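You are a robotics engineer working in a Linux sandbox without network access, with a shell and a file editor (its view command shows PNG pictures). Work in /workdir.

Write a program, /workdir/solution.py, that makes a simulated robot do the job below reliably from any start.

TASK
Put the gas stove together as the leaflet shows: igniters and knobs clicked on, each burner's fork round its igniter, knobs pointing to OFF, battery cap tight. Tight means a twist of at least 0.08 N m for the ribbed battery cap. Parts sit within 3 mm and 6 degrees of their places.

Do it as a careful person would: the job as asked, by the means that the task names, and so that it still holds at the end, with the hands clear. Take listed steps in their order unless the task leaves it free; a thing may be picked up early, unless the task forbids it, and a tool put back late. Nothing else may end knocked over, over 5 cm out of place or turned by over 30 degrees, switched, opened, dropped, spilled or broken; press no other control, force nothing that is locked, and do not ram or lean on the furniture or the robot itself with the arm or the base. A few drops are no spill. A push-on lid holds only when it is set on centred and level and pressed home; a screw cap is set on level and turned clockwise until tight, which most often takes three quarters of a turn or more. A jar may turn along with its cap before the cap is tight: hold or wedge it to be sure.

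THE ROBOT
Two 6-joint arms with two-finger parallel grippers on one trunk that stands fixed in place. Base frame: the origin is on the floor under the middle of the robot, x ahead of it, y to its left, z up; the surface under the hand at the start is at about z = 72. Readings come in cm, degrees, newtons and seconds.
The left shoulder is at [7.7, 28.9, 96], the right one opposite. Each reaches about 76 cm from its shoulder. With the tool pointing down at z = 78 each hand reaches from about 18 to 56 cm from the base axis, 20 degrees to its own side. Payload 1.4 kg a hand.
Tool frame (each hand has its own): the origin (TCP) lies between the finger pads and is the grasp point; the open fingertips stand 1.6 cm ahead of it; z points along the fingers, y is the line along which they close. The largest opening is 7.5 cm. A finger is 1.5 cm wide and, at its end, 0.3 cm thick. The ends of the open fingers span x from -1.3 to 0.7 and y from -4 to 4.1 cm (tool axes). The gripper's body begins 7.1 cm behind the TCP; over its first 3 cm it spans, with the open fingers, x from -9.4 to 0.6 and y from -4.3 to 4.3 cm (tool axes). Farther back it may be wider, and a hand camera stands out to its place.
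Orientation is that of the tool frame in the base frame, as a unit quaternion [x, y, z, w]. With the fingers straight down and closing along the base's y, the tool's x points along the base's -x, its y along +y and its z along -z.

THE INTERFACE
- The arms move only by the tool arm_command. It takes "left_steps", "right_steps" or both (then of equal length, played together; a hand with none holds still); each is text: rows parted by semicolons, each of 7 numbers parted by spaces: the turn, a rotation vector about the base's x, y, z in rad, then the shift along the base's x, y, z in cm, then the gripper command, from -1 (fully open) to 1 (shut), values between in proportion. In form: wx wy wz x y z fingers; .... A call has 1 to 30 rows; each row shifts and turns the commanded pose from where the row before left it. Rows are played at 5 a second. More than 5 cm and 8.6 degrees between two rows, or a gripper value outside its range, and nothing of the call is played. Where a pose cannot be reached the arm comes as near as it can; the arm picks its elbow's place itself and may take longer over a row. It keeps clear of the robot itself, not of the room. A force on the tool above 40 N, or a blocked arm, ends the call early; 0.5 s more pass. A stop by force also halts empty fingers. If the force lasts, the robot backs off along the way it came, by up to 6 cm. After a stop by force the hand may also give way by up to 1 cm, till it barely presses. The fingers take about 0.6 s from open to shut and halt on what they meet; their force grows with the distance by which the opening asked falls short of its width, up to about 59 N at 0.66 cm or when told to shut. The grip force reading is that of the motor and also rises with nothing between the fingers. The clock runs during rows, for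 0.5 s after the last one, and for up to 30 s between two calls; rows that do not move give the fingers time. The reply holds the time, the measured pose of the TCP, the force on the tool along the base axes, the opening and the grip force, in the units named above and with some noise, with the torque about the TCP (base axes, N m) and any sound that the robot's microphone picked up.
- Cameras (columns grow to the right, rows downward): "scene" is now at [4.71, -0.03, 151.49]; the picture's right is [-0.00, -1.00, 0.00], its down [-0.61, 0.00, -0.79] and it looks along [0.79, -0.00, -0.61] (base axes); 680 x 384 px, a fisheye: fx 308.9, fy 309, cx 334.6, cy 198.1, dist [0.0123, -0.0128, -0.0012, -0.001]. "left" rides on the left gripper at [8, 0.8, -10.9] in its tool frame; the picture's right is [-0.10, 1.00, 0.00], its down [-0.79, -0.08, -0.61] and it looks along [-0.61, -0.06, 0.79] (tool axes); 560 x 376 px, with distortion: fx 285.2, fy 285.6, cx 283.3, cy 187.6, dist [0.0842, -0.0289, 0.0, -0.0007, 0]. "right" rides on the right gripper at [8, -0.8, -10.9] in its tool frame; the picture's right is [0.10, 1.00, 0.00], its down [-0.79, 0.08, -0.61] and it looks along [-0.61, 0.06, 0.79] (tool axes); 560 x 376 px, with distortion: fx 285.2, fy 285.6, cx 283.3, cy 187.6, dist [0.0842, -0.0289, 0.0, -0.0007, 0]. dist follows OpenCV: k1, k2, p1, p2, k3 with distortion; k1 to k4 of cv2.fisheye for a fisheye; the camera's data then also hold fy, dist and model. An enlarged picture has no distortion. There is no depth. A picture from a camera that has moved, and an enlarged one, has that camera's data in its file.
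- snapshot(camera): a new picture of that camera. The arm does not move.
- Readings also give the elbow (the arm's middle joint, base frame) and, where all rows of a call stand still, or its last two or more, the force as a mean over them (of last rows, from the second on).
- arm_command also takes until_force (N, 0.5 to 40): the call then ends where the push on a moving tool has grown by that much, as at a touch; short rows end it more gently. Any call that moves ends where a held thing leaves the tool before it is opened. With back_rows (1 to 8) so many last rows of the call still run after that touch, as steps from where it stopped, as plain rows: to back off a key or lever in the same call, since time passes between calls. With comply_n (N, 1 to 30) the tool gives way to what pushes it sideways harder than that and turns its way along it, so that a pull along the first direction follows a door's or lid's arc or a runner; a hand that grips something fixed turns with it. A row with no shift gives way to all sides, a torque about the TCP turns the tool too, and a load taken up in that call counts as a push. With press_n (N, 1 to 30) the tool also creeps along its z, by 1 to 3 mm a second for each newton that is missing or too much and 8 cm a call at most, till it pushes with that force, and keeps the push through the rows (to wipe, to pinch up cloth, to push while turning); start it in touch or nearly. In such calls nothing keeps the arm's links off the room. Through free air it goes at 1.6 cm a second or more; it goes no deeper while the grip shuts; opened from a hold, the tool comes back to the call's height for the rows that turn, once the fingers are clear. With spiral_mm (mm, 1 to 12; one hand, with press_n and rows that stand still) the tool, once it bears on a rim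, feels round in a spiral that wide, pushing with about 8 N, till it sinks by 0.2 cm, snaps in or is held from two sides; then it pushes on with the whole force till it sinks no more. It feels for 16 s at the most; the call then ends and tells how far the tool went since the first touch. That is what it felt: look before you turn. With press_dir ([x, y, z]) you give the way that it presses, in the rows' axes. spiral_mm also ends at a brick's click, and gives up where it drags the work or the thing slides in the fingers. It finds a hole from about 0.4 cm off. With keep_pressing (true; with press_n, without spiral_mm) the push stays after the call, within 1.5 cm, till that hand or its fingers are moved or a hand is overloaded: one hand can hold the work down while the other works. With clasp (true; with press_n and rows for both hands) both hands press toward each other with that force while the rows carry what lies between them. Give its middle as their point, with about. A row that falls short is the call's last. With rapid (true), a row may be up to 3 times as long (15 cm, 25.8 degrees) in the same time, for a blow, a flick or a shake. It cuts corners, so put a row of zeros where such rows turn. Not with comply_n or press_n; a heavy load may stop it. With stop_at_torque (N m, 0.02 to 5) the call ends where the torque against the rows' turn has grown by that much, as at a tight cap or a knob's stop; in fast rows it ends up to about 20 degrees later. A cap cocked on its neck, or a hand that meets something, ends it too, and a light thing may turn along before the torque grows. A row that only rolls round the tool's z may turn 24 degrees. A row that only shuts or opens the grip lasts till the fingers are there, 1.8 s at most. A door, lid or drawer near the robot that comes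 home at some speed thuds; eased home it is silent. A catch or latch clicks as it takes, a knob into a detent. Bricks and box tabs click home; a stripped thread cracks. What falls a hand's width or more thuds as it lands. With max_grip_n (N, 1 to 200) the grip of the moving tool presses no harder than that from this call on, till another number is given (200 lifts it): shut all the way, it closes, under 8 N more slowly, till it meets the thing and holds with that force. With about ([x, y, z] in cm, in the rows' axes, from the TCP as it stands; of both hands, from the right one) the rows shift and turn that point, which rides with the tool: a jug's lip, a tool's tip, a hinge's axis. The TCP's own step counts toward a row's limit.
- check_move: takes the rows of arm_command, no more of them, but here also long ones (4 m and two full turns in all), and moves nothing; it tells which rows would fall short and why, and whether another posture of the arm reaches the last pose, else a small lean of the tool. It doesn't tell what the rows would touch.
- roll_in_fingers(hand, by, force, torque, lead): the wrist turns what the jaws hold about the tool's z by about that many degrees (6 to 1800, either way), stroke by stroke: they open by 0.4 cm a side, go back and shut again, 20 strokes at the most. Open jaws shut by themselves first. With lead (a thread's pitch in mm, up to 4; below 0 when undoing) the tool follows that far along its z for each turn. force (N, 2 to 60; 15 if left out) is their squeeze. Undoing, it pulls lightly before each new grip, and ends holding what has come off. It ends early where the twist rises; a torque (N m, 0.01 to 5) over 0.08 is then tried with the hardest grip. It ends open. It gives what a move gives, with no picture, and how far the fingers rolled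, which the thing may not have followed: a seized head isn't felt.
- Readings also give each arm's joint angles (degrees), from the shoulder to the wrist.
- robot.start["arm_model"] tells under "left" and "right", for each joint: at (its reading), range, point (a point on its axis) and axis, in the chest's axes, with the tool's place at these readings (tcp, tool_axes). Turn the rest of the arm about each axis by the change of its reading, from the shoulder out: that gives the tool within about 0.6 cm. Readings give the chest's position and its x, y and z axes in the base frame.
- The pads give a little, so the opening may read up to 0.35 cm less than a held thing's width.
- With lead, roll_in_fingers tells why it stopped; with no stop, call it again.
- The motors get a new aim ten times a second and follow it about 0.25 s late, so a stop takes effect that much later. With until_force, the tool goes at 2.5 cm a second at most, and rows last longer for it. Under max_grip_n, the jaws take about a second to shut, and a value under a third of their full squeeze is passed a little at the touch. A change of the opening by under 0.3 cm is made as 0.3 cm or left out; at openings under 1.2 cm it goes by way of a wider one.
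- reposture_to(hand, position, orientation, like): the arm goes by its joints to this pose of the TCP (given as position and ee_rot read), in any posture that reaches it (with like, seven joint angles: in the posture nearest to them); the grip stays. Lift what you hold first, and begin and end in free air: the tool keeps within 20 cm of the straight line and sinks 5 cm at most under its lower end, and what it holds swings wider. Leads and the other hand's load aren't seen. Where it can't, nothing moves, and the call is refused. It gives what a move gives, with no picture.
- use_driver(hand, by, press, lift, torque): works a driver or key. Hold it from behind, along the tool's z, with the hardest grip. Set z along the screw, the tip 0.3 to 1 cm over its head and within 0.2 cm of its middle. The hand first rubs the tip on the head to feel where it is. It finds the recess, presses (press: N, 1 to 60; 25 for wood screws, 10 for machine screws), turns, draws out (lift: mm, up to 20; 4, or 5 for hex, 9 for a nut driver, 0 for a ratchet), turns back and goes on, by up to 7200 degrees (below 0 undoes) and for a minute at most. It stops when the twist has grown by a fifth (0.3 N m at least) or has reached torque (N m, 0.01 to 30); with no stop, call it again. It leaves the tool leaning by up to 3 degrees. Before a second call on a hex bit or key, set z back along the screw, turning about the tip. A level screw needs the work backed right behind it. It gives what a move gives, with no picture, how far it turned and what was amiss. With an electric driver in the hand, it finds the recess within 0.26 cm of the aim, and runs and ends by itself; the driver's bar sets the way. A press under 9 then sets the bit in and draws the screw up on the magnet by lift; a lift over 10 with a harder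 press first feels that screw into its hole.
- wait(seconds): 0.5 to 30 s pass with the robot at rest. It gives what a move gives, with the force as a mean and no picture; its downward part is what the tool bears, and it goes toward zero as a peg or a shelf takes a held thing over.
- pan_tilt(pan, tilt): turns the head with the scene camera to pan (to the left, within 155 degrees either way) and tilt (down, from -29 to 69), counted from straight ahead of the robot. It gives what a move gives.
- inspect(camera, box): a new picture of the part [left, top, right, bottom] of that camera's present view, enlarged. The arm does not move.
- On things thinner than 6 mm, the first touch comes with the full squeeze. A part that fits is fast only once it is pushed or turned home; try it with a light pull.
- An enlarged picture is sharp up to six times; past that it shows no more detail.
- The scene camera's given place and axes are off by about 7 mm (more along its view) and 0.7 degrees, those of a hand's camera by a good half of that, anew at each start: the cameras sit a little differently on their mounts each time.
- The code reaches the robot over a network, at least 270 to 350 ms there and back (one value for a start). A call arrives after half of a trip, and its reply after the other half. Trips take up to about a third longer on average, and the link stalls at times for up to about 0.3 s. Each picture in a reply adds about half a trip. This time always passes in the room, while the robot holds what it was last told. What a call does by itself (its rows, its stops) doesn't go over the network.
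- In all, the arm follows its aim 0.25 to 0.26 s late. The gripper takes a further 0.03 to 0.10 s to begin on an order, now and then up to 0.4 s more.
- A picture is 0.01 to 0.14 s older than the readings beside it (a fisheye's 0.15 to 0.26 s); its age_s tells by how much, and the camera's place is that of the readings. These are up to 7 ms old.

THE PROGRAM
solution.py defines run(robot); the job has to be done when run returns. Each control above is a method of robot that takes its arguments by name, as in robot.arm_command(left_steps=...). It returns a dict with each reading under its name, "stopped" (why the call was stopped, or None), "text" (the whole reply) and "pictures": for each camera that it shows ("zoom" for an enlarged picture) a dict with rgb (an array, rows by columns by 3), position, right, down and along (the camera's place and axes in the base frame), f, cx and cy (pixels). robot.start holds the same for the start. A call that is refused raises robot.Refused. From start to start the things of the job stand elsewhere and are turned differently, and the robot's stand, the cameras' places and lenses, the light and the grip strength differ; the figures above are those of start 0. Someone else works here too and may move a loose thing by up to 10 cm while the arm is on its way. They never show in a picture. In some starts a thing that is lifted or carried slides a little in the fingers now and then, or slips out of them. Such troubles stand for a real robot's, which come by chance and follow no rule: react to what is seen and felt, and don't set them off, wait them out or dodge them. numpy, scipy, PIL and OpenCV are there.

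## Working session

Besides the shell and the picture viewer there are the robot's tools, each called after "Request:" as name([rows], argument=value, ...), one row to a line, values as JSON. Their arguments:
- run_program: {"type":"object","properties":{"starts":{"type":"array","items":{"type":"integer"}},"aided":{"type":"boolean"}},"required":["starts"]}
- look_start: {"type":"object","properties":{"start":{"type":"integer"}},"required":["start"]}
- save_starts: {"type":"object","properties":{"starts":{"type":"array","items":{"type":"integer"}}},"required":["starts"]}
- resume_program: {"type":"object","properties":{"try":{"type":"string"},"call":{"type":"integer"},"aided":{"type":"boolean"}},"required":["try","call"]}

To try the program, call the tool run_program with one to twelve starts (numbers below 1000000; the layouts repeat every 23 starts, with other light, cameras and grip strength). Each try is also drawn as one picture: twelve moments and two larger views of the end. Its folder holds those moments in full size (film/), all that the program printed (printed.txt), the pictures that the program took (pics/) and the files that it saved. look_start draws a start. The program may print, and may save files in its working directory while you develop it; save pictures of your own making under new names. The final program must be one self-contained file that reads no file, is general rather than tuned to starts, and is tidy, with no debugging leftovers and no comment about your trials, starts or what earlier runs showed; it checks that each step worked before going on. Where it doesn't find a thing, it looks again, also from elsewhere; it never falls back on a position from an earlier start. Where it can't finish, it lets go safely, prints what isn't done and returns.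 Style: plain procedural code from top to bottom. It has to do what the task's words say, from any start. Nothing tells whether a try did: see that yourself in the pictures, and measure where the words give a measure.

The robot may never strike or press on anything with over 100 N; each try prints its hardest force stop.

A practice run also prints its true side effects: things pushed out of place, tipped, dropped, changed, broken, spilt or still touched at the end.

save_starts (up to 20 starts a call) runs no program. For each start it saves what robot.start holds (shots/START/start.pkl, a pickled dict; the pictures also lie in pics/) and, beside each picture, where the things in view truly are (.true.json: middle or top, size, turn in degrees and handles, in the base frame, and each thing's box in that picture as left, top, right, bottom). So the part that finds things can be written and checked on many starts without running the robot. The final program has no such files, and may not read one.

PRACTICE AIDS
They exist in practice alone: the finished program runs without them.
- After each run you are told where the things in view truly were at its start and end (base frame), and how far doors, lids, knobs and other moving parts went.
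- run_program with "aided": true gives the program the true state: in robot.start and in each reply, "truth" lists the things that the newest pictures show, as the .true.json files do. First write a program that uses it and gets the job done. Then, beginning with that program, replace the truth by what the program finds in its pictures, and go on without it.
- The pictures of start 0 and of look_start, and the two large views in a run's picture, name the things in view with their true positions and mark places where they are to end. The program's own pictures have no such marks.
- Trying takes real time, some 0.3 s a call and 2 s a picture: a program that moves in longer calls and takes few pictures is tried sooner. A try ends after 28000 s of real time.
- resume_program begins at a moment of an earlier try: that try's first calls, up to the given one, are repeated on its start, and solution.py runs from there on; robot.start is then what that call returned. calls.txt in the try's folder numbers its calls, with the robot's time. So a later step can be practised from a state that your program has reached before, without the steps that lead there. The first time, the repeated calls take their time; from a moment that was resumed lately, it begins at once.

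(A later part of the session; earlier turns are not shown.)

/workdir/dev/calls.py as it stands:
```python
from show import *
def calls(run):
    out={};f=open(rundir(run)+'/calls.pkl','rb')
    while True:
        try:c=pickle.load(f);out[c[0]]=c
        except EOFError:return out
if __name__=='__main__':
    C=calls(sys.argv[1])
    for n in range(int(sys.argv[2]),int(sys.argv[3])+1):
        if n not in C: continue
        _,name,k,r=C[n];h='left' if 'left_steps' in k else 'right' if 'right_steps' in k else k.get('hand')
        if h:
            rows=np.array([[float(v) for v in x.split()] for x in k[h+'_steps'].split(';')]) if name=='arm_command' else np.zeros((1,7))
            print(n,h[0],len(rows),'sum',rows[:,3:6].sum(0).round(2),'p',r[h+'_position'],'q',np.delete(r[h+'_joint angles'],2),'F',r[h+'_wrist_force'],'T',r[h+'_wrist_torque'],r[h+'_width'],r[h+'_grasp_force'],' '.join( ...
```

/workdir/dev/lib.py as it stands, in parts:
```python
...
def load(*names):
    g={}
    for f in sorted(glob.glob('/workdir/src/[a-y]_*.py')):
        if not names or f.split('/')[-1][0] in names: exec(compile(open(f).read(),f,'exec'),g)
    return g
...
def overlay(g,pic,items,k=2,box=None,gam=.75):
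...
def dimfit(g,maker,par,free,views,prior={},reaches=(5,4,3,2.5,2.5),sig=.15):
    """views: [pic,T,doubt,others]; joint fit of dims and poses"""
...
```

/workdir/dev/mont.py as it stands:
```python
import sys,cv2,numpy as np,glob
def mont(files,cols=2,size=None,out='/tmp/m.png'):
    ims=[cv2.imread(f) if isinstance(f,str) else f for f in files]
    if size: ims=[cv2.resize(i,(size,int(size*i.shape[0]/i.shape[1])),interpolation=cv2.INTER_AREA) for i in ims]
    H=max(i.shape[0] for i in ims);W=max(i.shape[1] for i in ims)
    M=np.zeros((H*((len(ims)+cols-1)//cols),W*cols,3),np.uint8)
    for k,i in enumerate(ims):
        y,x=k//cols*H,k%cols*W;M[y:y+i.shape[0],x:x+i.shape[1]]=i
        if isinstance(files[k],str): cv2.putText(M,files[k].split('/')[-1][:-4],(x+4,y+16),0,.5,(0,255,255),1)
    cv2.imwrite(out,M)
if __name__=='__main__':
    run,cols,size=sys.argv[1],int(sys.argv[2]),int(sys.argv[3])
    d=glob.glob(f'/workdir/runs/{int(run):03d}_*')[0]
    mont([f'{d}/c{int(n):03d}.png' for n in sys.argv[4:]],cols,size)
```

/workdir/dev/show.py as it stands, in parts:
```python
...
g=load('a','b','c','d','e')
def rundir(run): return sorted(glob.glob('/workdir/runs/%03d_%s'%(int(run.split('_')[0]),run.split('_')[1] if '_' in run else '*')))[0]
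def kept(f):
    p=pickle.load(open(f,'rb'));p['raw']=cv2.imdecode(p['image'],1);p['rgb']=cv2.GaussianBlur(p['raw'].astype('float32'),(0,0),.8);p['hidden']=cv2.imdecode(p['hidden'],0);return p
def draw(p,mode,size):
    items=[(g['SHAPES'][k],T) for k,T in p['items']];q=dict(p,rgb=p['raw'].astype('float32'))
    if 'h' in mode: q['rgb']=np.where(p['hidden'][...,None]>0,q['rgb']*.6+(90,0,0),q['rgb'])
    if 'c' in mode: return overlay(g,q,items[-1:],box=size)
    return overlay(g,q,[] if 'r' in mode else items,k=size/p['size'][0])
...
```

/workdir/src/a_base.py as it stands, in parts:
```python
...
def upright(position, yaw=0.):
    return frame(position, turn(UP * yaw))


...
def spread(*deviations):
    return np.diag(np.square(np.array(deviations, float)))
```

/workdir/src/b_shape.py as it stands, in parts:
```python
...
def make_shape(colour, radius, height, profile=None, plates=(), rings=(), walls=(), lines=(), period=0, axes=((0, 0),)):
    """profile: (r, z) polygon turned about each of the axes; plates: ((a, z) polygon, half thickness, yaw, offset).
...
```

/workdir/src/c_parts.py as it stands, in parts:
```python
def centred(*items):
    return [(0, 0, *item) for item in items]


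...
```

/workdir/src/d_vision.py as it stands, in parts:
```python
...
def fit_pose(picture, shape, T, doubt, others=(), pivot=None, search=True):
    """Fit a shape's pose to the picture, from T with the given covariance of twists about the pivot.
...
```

```bash
cd /workdir; grep -E '^[1-4]\|(6[4-9]|7[0-9]|8[01]) ' runs/021_start0/notes.txt | cut -c1-200; cd dev; python calls.py 21_start0 66 81; echo; cat ../runs/021_start1/notes.txt | grep -v '^[34]|' | grep -v sighting | cut -c1-200 | tail -n +18
```

```text
1|64 seated battery 0.77 [0.26,0.06,-0.06,-0.03,0.04,0.09]
1|64 plan knob False 70.28 right 30.00
4|65 glide left 22.44 [-0.5,0.,0.,0.,0.,0.] [0.09,-0.48,0.88,0.63,0.65,0.72]
4|66 glide right 60.63 [0.25,1.45,0.8,-1.1,0.18,0.35] [0.19,0.37,0.28,-0.08,-0.04,0.21]
1|67 thing knob 0.78 [-0.12,-0.09,-3.48,0.47,-0.05,0.07] 0.08
4|68 glide right 62.77 [0.22,1.45,-0.8,-1.1,0.8,0.78] [0.05,-0.11,-0.06,-1.68,0.08,0.19]
1|69 thing knob 0.74 [-0.12,-0.09,-0.14,0.09,0.05,0.11] 0.19
3|70 pulse [0.,0.,0.,1.25,-0.,0.] [-0.09,0.34,-0.95,1.44,-0.19,-0.12]
3|71 pulse [0.,0.19,0.,0.46,-0.,0.] [-0.05,0.48,-0.6,0.48,0.06,0.03]
3|72 pulse [0.,0.,0.,0.38,-0.45,0.] [-0.,-0.08,-0.86,1.14,-0.56,0.02]
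3|73 pulse [0.,0.49,0.,-0.,0.,0.] [-0.02,0.02,0.39,-0.41,-0.01,-0.02]
3|74 pulse [0.,0.29,0.,-0.,0.,0.] [-0.05,-0.04,0.18,-0.15,0.,0.07]
3|75 pulse [0.,0.26,0.,-0.,-0.,0.] [0.01,-0.55,0.38,-0.29,-0.09,-0.05]
3|76 pulse [0.,0.61,0.,0.,0.,0.] [0.02,0.38,-0.47,0.55,0.11,0.08]
3|77 pulse [0.,0.46,0.,-0.,-0.,0.] [0.01,0.58,-1.03,0.46,-0.02,-0.1]
3|78 pulse [0.,0.35,0.,0.,0.,0.] [0.01,-0.11,0.48,-0.5,-0.13,0.04]
3|79 pulse [0.,0.23,0.,0.,0.,0.] [0.05,-0.24,-1.06,0.79,0.18,0.03]
2|79 settled 9 off 0.10 dz -0.29 turn [-0.89,-0.12,-0.25]
1|79 down [0.74,-0.66,0.19,0.42,0.05,1.04] [-10.6,0.4,1.3]
1|81 gripped 1.02 [0.68,0.77,-0.01,0.66,0.05,0.48] nib 1.79
66 r 30 sum [ 58.64  23.61 -24.16] p [66.63, -29.4, 78.37] q [ -1.4  70.7  41.4  37.   77.7 -19.5] F [-1.8, 0.2, 0.8] T [-0.05, 0.06, 0.03] 3.09 0.1 
68 r 6 sum [ 1.85 -0.13 -2.83] p [68.77, -29.54, 75.6] q [ -1.2  78.3  33.4  34.3  79.7 -16. ] F [-11.2, 0.6, 1.6] T [0.0, -0.07, 0.07] 3.09 0.0 
70 r 3 sum [ 0.33 -0.03  1.19] p [68.38, -29.6, 75.46] q [ -1.3  78.4  33.1  35.4  79.6 -16.1] F [-3.9, 0.0, 1.9] T [-0.01, -0.02, 0.02] 3.09 0.2 
71 r 3 sum [-0.25 -0.05 -0.02] p [68.29, -29.67, 75.24] q [ -1.4  79.2  31.9  36.5  79.6 -16.1] F [-0.6, -0.5, 0.1] T [-0.01, -0.02, 0.01] 3.09 0.0 
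72 r 3 sum [-0.09 -0.07 -0.22] p [68.25, -29.51, 75.67] q [ -1.4  78.9  31.4  37.3  79.  -16.1] F [3.3, -0.3, -0.8] T [0.05, 0.03, 0.02] 3.09 0.0 
73 r 3 sum [-0.04  0.16  0.43] p [68.23, -29.53, 75.48] q [ -1.4  79.3  31.1  37.3  78.9 -16.1] F [-2.1, 0.9, 0.0] T [0.0, -0.05, -0.02] 3.09 0.0 
74 r 3 sum [-0.02 -0.02 -0.19] p [68.22, -29.58, 75.44] q [ -1.4  79.1  31.6  37.   78.9 -16.1] F [2.7, 0.0, 2.2] T [-0.03, 0.01, -0.05] 3.09 0.1 
75 r 3 sum [-0.01 -0.05 -0.04] p [68.36, -29.55, 75.84] q [ -1.4  78.6  31.8  36.8  78.9 -16.1] F [-10.8, 0.6, 0.5] T [0.01, -0.08, 0.03] 3.09 0.1 
76 r 5 sum [0.14 0.03 0.4 ] p [68.22, -29.55, 75.63] q [ -1.4  78.8  31.9  37.   78.9 -16.1] F [-9.4, -0.1, -0.7] T [0.01, -0.07, 0.02] 3.09 0.0 
77 r 5 sum [-0.14  0.   -0.21] p [68.29, -29.54, 75.56] q [ -1.4  79.2  31.3  37.2  78.9 -16.1] F [-2.0, 0.9, 1.8] T [-0.08, -0.04, -0.04] 3.09 0.0 
78 r 5 sum [ 0.07  0.01 -0.07] p [68.31, -29.49, 75.47] q [ -1.4  79.3  31.2  37.   78.9 -16.1] F [-4.0, 0.7, -1.3] T [-0.07, -0.02, 0.0] 3.09 0.0 
79 r 5 sum [ 0.02  0.05 -0.09] p [68.55, -29.49, 76.23] q [ -1.4  79.1  30.   38.   78.9 -16.1] F [-10.6, 0.4, 1.3] T [0.0, -0.05, 0.01] 3.09 0.0 
80 r 1 sum [0. 0. 0.] p [68.21, -29.5, 75.79] q [ -1.4  79.   30.9  37.8  78.9 -16.1] F [-9.7, 0.7, 0.5] T [-0.01, -0.05, 0.0] 1.02 43.7 
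81 r 2 sum [0. 0. 0.] p [68.44, -29.5, 76.1] q [ -1.4  79.   30.4  37.9  78.9 -16.1] F [-8.2, 0.1, 0.3] T [-0.03, -0.08, -0.02] 1.02 43.4 

0|39 ==  12 bezel -1 t 208
1|39 plan bezel False 13.14 left 10.00
1|41 thing bezel 0.69 [0.06,0.03,0.02,-0.27,0.27,0.04] 0.03
1|43 thing bezel 0.65 [-0.07,-0.,-0.02,-0.03,0.05,-0.02] 0.02
2|45 settled 2 off 0.08 dz -0.07 turn [-0.1,-0.3,-0.02]
1|46 down [0.11,0.29,-0.08,-0.09,-0.05,0.] [-0.9,-0.9,7.3]
1|48 gripped 4.40 [-0.13,-0.4,-0.06,-0.05,0.11,-0.01] nib -0.02
1|51 held 0.62 [0.2,0.26,-0.04,-0.02,0.01,0.01]
1|52 stove 0.95 [0.16,-0.09,0.32,0.14,0.1,-0.07] [0.34,0.65,0.45,0.17,0.13,0.18]
2|61 settled 8 off 0.05 dz 0.15 turn [-0.28,0.16,0.36]
1|61    aimed off [0.11,0.01,1.2] turn [0.3,-0.59,-0.36] F [0.,-1.,-1.] w 4.40
1|64 stove 0.93 [0.08,0.03,0.19,0.08,0.08,-0.15] [0.3,0.69,0.4,0.17,0.1,0.17]
1|64    entered off [-0.26,0.03,0.31] turn [0.16,0.51,-0.16] F [-6.,2.,3.] w 4.40
1|69 stove 0.95 [-0.,-0.19,0.18,0.16,0.05,0.08] [0.36,0.68,0.42,0.18,0.12,0.19]
1|70 seated bezel 0.83 [-0.03,0.14,0.,-0.01,0.04,-0.02]
0|70 ==  13 bezel 1 t 324
1|70 plan bezel False 20.93 right 20.00
1|73 thing bezel 0.56 [0.03,-0.05,0.01,-0.29,-0.3,-0.] 0.00
1|75 thing bezel 0.58 [0.03,-0.07,0.01,-0.04,-0.03,-0.02] -0.02
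2|76 settled 1 off 0.05 dz 0.16 turn [-0.15,0.13,0.13]
1|77 down [-0.08,0.72,-0.18,-0.35,-0.1,-0.32] [-0.4,0.2,4.6]
1|79 gripped 4.44 [-0.,-0.62,-0.1,-0.44,-0.06,-0.16] nib -0.29
1|82 held 0.59 [0.19,-0.54,-0.05,0.02,-0.01,0.07]
1|83 stove 0.93 [0.03,0.06,-0.08,0.,0.,-0.02] [0.42,0.58,0.55,0.19,0.15,0.18]
2|88 settled 4 off 0.06 dz 0.15 turn [0.1,-0.33,-0.13]
1|88    aimed off [0.08,-0.,1.2] turn [0.06,-0.15,0.13] F [1.,0.,0.] w 4.44
1|91 stove 0.90 [-0.01,0.15,0.01,-0.03,0.03,-0.08] [0.39,0.59,0.44,0.17,0.11,0.16]
1|91    entered off [-0.27,0.04,0.1] turn [-0.01,0.99,0.06] F [-1.,-0.,4.] w 4.44
1|96 stove 0.94 [0.08,-0.09,0.06,0.02,0.09,0.17] [0.48,0.59,0.48,0.18,0.14,0.18]
1|97 seated bezel 0.57 [0.62,1.15,-0.,-0.01,-0.04,-0.07]
0|97 ==  15 knob -1 t 427
1|97 plan knob True 52.72 left 25.00
1|100 thing knob 0.73 [-0.44,-0.29,-3.93,0.17,0.06,0.03] 0.05
1|102 thing knob 0.74 [-0.16,0.17,-0.52,-0.02,-0.03,-0.02] 0.03
2|103 settled 1 off 0.03 dz -0.24 turn [0.69,-0.08,-0.6]
1|104 down [-0.68,0.1,0.56,0.12,-0.03,0.06] [-5.,-1.1,5.5]
1|106 gripped 3.36 [0.06,0.19,0.58,0.17,-0.21,-0.02] nib 0.05
0|112 ==  fetched t 498
1|112 plan knob False 20.17 left 15.00
1|114 thing knob 0.84 [-0.26,-0.03,2.38,0.17,-0.16,-0.] 6.19
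1|116 thing knob 0.71 [-0.04,-0.02,0.31,-0.01,-0.21,-0.05] 6.14
2|118 settled 2 off 0.18 dz -0.07 turn [0.93,-0.74,1.12]
1|118 down [-0.94,0.66,-1.12,-0.14,-0.01,0.07] [-2.9,0.6,-0.4]
1|120 gripped 1.00 [-0.76,-0.87,-0.77,-0.18,-0.12,0.21] nib 1.21
1|123 held 0.87 [-0.1,0.53,0.93,-0.07,0.,-0.05]
1|124 stove 0.96 [0.07,-0.08,0.32,0.13,0.22,-0.09] [0.36,0.62,0.44,0.2,0.14,0.17]
2|129 settled 4 off 0.02 dz -0.02 turn [0.26,-0.68,0.11]
1|129    aimed off [0.17,-0.01,1.52] turn [-0.46,-0.15,-0.11] F [-5.,2.,-0.] w 1.00
1|132 stove 0.96 [0.12,0.05,0.17,0.09,0.11,-0.18] [0.39,0.61,0.48,0.2,0.14,0.16]
1|132    entered off [-0.07,0.1,0.75] turn [-0.61,0.6,0.05] F [-6.,1.,4.] w 1.00
2|137 settled 2 off 0.05 dz 0.21 turn [0.25,-0.3,0.17]
1|137    aimed off [0.08,-0.01,1.29] turn [-0.33,-0.24,-0.17] F [-2.,0.,0.] w 1.00
1|140 stove 0.96 [0.1,0.05,0.15,0.09,0.12,-0.17] [0.38,0.6,0.47,0.2,0.14,0.16]
1|140    entered off [-0.18,0.02,0.35] turn [-0.36,0.7,-0.01] F [-8.,2.,3.] w 1.00
1|142    pushed 16 off [-0.12,-0.03,0.45] turn [-0.32,0.6,-0.12] F [-4.,1.,1.] w 1.00
1|144 HEARD heard: snap
1|144    pushed 20 off [-0.07,-0.03,0.31] turn [-0.32,0.6,-0.12] F [0.,-1.,0.] w 1.00
1|149 stove 0.97 [0.03,-0.23,0.16,0.15,0.07,0.08] [0.38,0.62,0.46,0.2,0.15,0.18]
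1|150 seated knob 0.76 [-0.21,-0.2,0.79,-0.03,-0.01,0.09]
0|150 ==  16 knob 1 t 628
1|150 plan knob True 100.01 right 53.00
1|154 thing knob 0.72 [-0.25,-0.11,-1.16,0.09,-0.17,-0.04] -0.02
1|156 thing knob 0.26 [0.1,-0.06,-0.,-0.08,-0.04,0.01] -0.01
2|157 settled 1 off 0.18 dz 0.00 turn [-0.21,0.,-0.02]
1|158 down [0.2,0.31,0.16,-0.18,0.16,-0.21] [-4.1,-0.6,4.7]
1|160 gripped 3.32 [0.38,-0.08,-0.16,-0.19,-0.34,-0.05] nib -0.18
0|166 ==  fetched t 698
1|166 plan knob False 32.75 right 20.00
1|168 thing knob 0.82 [-0.01,0.04,-3.35,0.17,-0.,-0.01] 6.19
1|170 thing knob 0.77 [-0.11,-0.11,-0.42,0.03,0.23,-0.04] 6.15
2|171 settled 1 off 0.16 dz 0.09 turn [-0.36,-0.06,-0.45]
1|171 down [0.32,0.16,0.45,-0.08,-0.17,-0.09] [0.3,-0.3,0.8]
1|173 gripped 1.00 [0.36,-0.16,0.45,-0.1,0.15,-0.01] nib 1.01
1|176 held 0.94 [0.3,0.56,-0.26,-0.06,-0.,-0.07]
1|177 stove 0.95 [-0.08,-0.07,-0.14,0.07,-0.09,-0.02] [0.37,0.59,0.45,0.2,0.14,0.16]
2|180 settled 2 off 0.05 dz -0.08 turn [0.49,0.29,-0.16]
1|180    aimed off [0.23,0.05,1.58] turn [-0.54,-0.78,0.16] F [0.,-0.,0.] w 1.00
1|183 stove 0.96 [-0.14,0.07,0.06,-0.06,0.11,-0.12] [0.39,0.59,0.51,0.2,0.14,0.15]
1|183    entered off [0.01,-0.07,0.7] turn [-0.49,0.12,0.05] F [-5.,-3.,4.] w 1.00
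1|185    pushed 16 off [-0.01,-0.17,0.34] turn [-0.38,0.18,0.01] F [-1.,-0.,2.] w 1.00
1|187    pushed 20 off [0.01,-0.12,0.32] turn [-0.38,0.18,0.01] F [-2.,-1.,3.] w 1.00
1|189 HEARD heard: snap
1|189    pushed 24 off [0.01,-0.02,0.22] turn [-0.3,0.14,0.14] F [-8.,-4.,-4.] w 1.00
1|194 stove 0.95 [0.,-0.17,0.03,0.02,0.08,0.18] [0.38,0.59,0.49,0.2,0.15,0.16]
1|195 seated knob 0.77 [-0.44,0.39,-0.73,-0.,-0.01,0.09]
0|195 ==  end t 796
```

```bash
cd /workdir/dev; python show.py 21_start0 4 340 67:c 69:c 84 111 113:c 115:c 153 166
```

```text
(no output)
```

View /tmp/m.png

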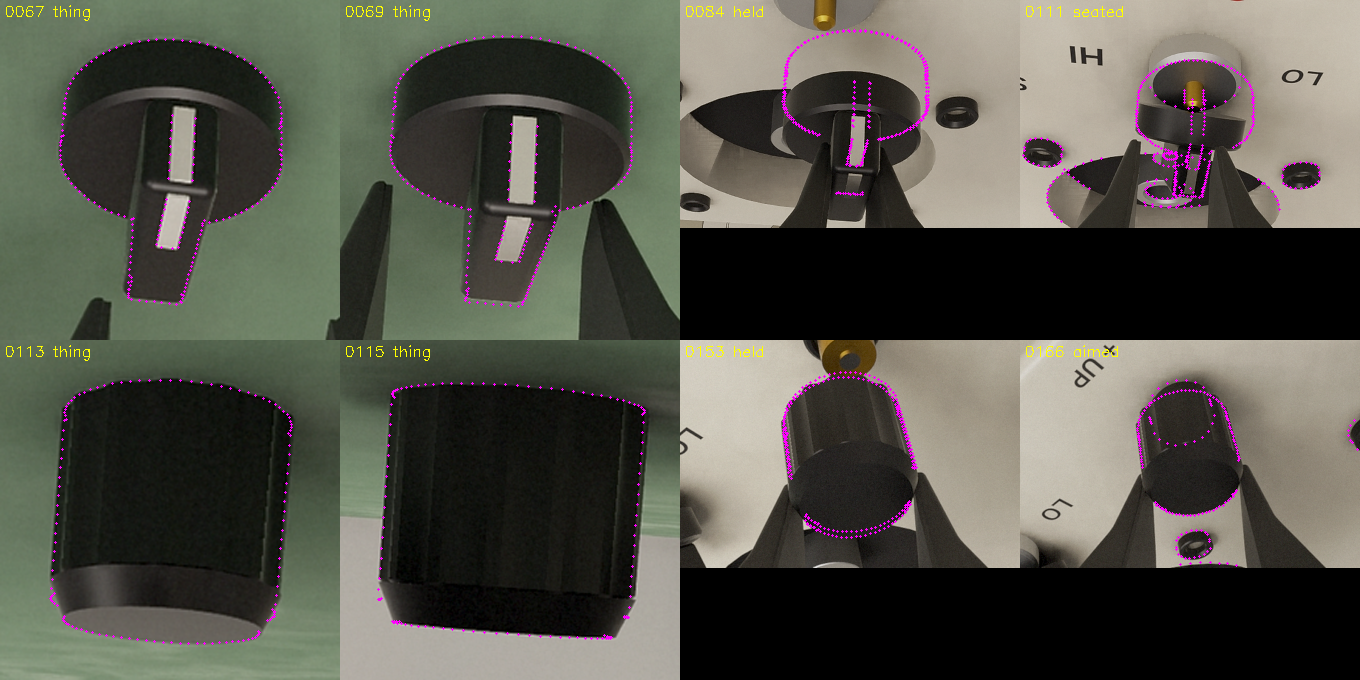

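```bash
cd /workdir; python - <<'E'
import json,glob,numpy as np
for s in range(20):
    th={}
    for f in glob.glob(f'shots/{s}/pics/*.true.json'):
        for t in json.load(open(f))['things']:
            c=t.get('centre') or t.get('top') or t.get('middle')
            th[(t['name'],round(c[0]),round(c[1]))]=t
    st=[(k,t['yaw']) for k,t in th.items() if 'stove' in k[0]]
    print(s,st,len(th),[ (k[0].split()[-1][:4],k[1],k[2]) for k in th if any(w in k[0] for w in ('knob','support','battery cap')) and 'bezel' not in k[0]])
E
cd dev; python - <<'E'
from lib import *
ims=[cv2.imread(f'/workdir/runs/011_start{s}/c004.png') for s in (10,7)]+[cv2.imread(f'/workdir/runs/011_start10/c00{n}.png') for n in (5,6,7)]
print([i.shape for i in ims])
mont([cv2.resize(i,(680,int(680*i.shape[0]/i.shape[1]))) for i in ims[:2]]+[cv2.resize(i,(450,450)) for i in ims[2:4]],2)
E
```

```text
0 [(('cream gas stove', 61, 5), -85.0)] 16 [('supp', 63, 52), ('supp', 65, -43)]
1 [(('cream gas stove', 62, 3), -91.0)] 16 [('supp', 64, 51), ('supp', 62, -38)]
2 [(('cream gas stove', 56, 21), -85.0)] 16 [('supp', 64, 66), ('supp', 55, -26)]
3 [(('cream gas stove', 57, 3), -92.0)] 16 [('supp', 62, 52), ('supp', 61, -42)]
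4 [(('cream gas stove', 62, 6), -92.0)] 16 [('supp', 62, 50), ('supp', 62, -39)]
5 [(('cream gas stove', 62, 3), -90.0)] 16 [('supp', 65, 51), ('supp', 62, -37)]
6 [(('cream gas stove', 61, 5), -95.0)] 16 [('supp', 62, 50), ('supp', 62, -37)]
7 [(('cream gas stove', 59, 2), -92.0)] 16 [('supp', 69, 50), ('supp', 62, -40)]
8 [(('cream gas stove', 59, 6), -85.0)] 16 [('supp', 62, 51), ('supp', 61, -43)]
9 [(('cream gas stove', 61, 6), -83.0)] 16 [('supp', 63, 52), ('supp', 61, -40)]
10 [(('cream gas stove', 41, 38), -94.0)] 16 [('supp', 46, 86), ('supp', 46, -4)]
11 [(('cream gas stove', 60, 4), -82.0)] 16 [('supp', 62, 50), ('supp', 60, -39)]
12 [(('cream gas stove', 63, 6), -97.0)] 16 [('supp', 66, 50), ('supp', 60, -38)]
13 [(('cream gas stove', 62, 6), -91.0)] 16 [('supp', 62, 53), ('supp', 61, -42)]
14 [(('cream gas stove', 60, 5), -99.0)] 16 [('supp', 63, 50), ('supp', 60, -40)]
15 [(('cream gas stove', 59, 5), -90.0)] 16 [('supp', 69, 50), ('supp', 61, -41)]
16 [(('cream gas stove', 61, 6), -100.0)] 16 [('supp', 68, 53), ('supp', 61, -40)]
17 [(('cream gas stove', 58, 7), -86.0)] 16 [('supp', 62, 49), ('supp', 61, -41)]
18 [(('cream gas stove', 57, 3), -91.0)] 16 [('supp', 64, 54), ('supp', 61, -38)]
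19 [(('cream gas stove', 63, 6), -87.0)] 16 [('supp', 63, 51), ('supp', 61, -39)]
[(384, 680, 3), (384, 680, 3), (680, 680, 3), (680, 680, 3), (680, 680, 3)]
```

View /tmp/m.png

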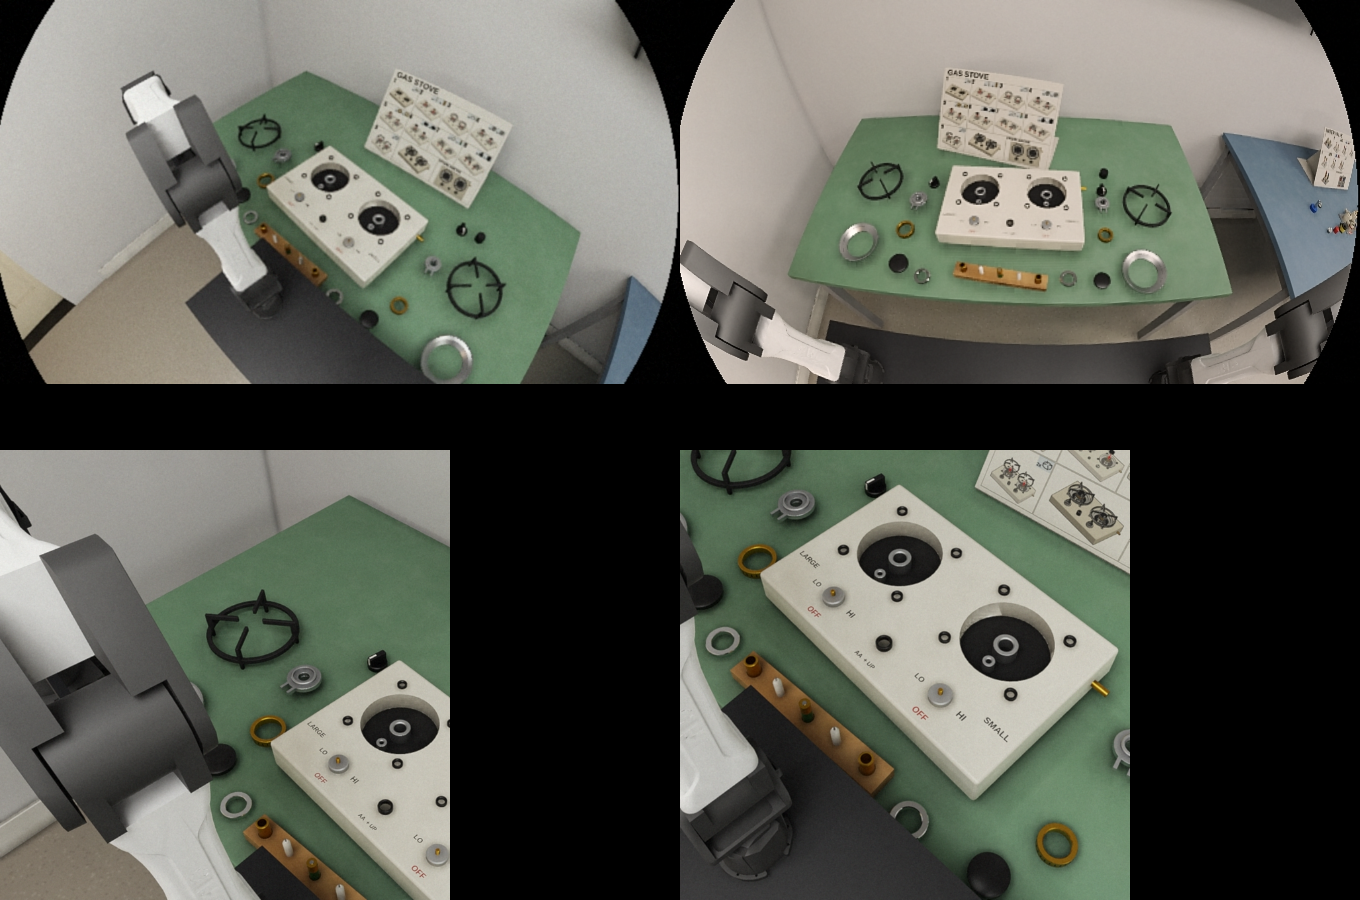

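```bash
cd /workdir/dev; python - <<'E'
from show import *
ims=[]
for run,ns in (('21_start1',(41,43,51,73,75,82)),('21_start8',(87,89,96,112,114,121))):
    for n in ns:
        p=kept(glob.glob(rundir(run)+'/k%04d_*.pkl'%n)[0]);ims.append(draw(p,'c',345))
mont(ims,4)
E
```

```text
(no output)
```

View /tmp/m.png

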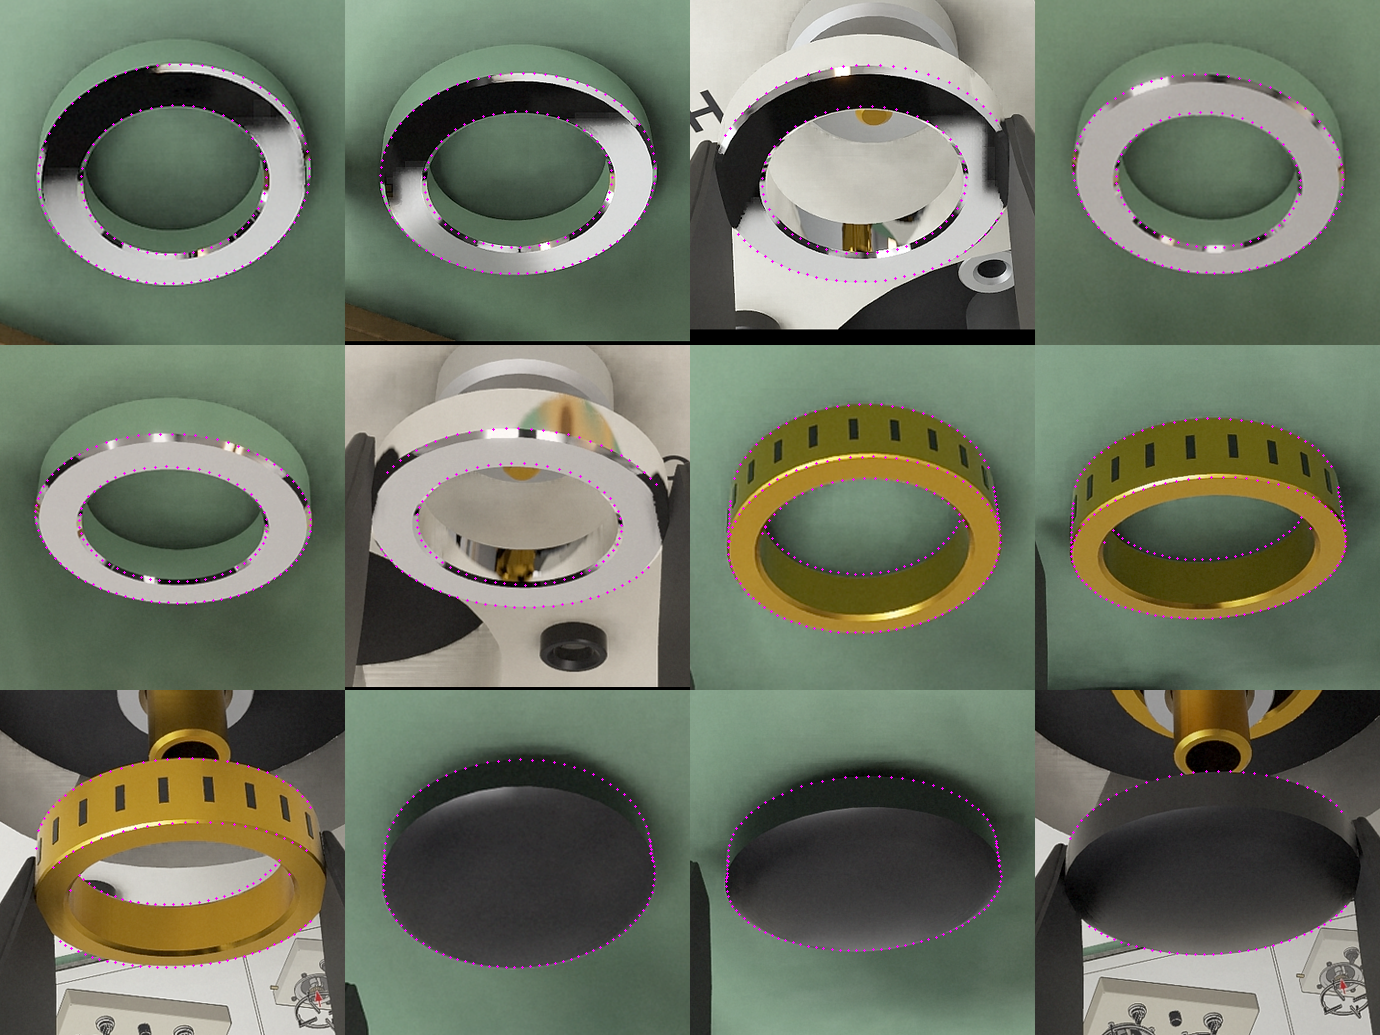

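```bash
cd /workdir/dev; cat > t21.py <<'E'
from show import *
globals().update({k:v for k,v in g.items() if not k.startswith('__')})
def views(run,ns):
    out=[]
    for n in ns:
        p=kept(glob.glob(rundir(run)+'/k%04d_*.pkl'%n)[0]);T=p['items'][-1][1];held=p['tag']=='held'
        out.append([p,T if held else upright((*T[:2,3],72),0),spread(1,1,1,.1,.1,.1) if held else spread(.3,.3,1,.3,.3,.06),()])
    return out
def bez(r,ri,b,c,h):
    return make_shape('light',2.3,.8,[(ri,0),(r,0),(r,h-b),(r-b,h),(ri+c,h),(ri,h-c)],rings=centred((r-b,h,0),(r,h-b,1),(r,0,1),(ri+c,h,0),(ri,h-c,-1),(ri,0,-1)))
def fl(r,ri,b,c,h,z):
    return make_shape('brass',2.8,1.3,[(ri,0),(r,0),(r,h-b),(r-b,h),(ri+c,h),(ri,h-c)],rings=centred((r-b,h,-1),(r,h-b,1),(r,z,1),(ri+c,h,1),(ri,z,-1)),walls=centred((r,0,h-b)))
for mk,par,free,V in ((bez,dict(r=2.3,ri=1.5,b=.1,c=.1,h=.8),['r','ri','b','c'],views('21_start1',(41,43,51,73,75,82))),(fl,dict(r=2.84,ri=2.2,b=.06,c=.1,h=1.3,z=0),['r','ri','b','c','z'],views('21_start8',(87,89,96)))):
    x=dimfit(g,mk,par,free,V,sig=.06,reaches=(5,4,3,3,2.5));print(x.round(2))
    sh=mk(**par);print([round(fit_pose(v[0],sh,v[1],v[2])[1],2) for v in V])
    ims=globals().setdefault('ims',[]);ims+=[overlay(g,dict(v[0],rgb=v[0]['raw'].astype('float32')),[(sh,v[1])],box=450) for v in V]
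mont(ims,3)
E
python t21.py
```

```text
  rms [0.19, 0.17, 0.21, 0.26, 0.2, 0.16] r=2.280(5) ri=1.513(4) b=0.080(2) c=0.079(2)
[[-0.03  0.03 -0.    0.07 -0.07 -0.  ]
 [ 0.1   0.09  0.    0.09 -0.07 -0.02]
 [ 0.17 -0.   -0.    0.15 -0.05 -0.08]
 [-0.13  0.21  0.    0.11  0.04 -0.03]
 [-0.17  0.24  0.    0.12  0.05 -0.05]
 [-0.39  0.98 -0.    0.08  0.02  0.  ]]
[np.float64(0.85), np.float64(0.86), np.float64(0.84), np.float64(0.87), np.float64(0.88), np.float64(0.84)]
  rms [0.21, 0.18, 0.19] r=2.846(11) ri=2.277(11) b=0.036(7) c=0.008(9) z=0.006(9)
[[ 0.12 -0.12  0.    0.02 -0.    0.01]
 [ 0.03 -0.03  0.   -0.01  0.    0.02]
 [ 0.92 -0.1  -0.    0.01  0.01 -0.02]]
[np.float64(0.95), np.float64(0.91), np.float64(0.96)]
```

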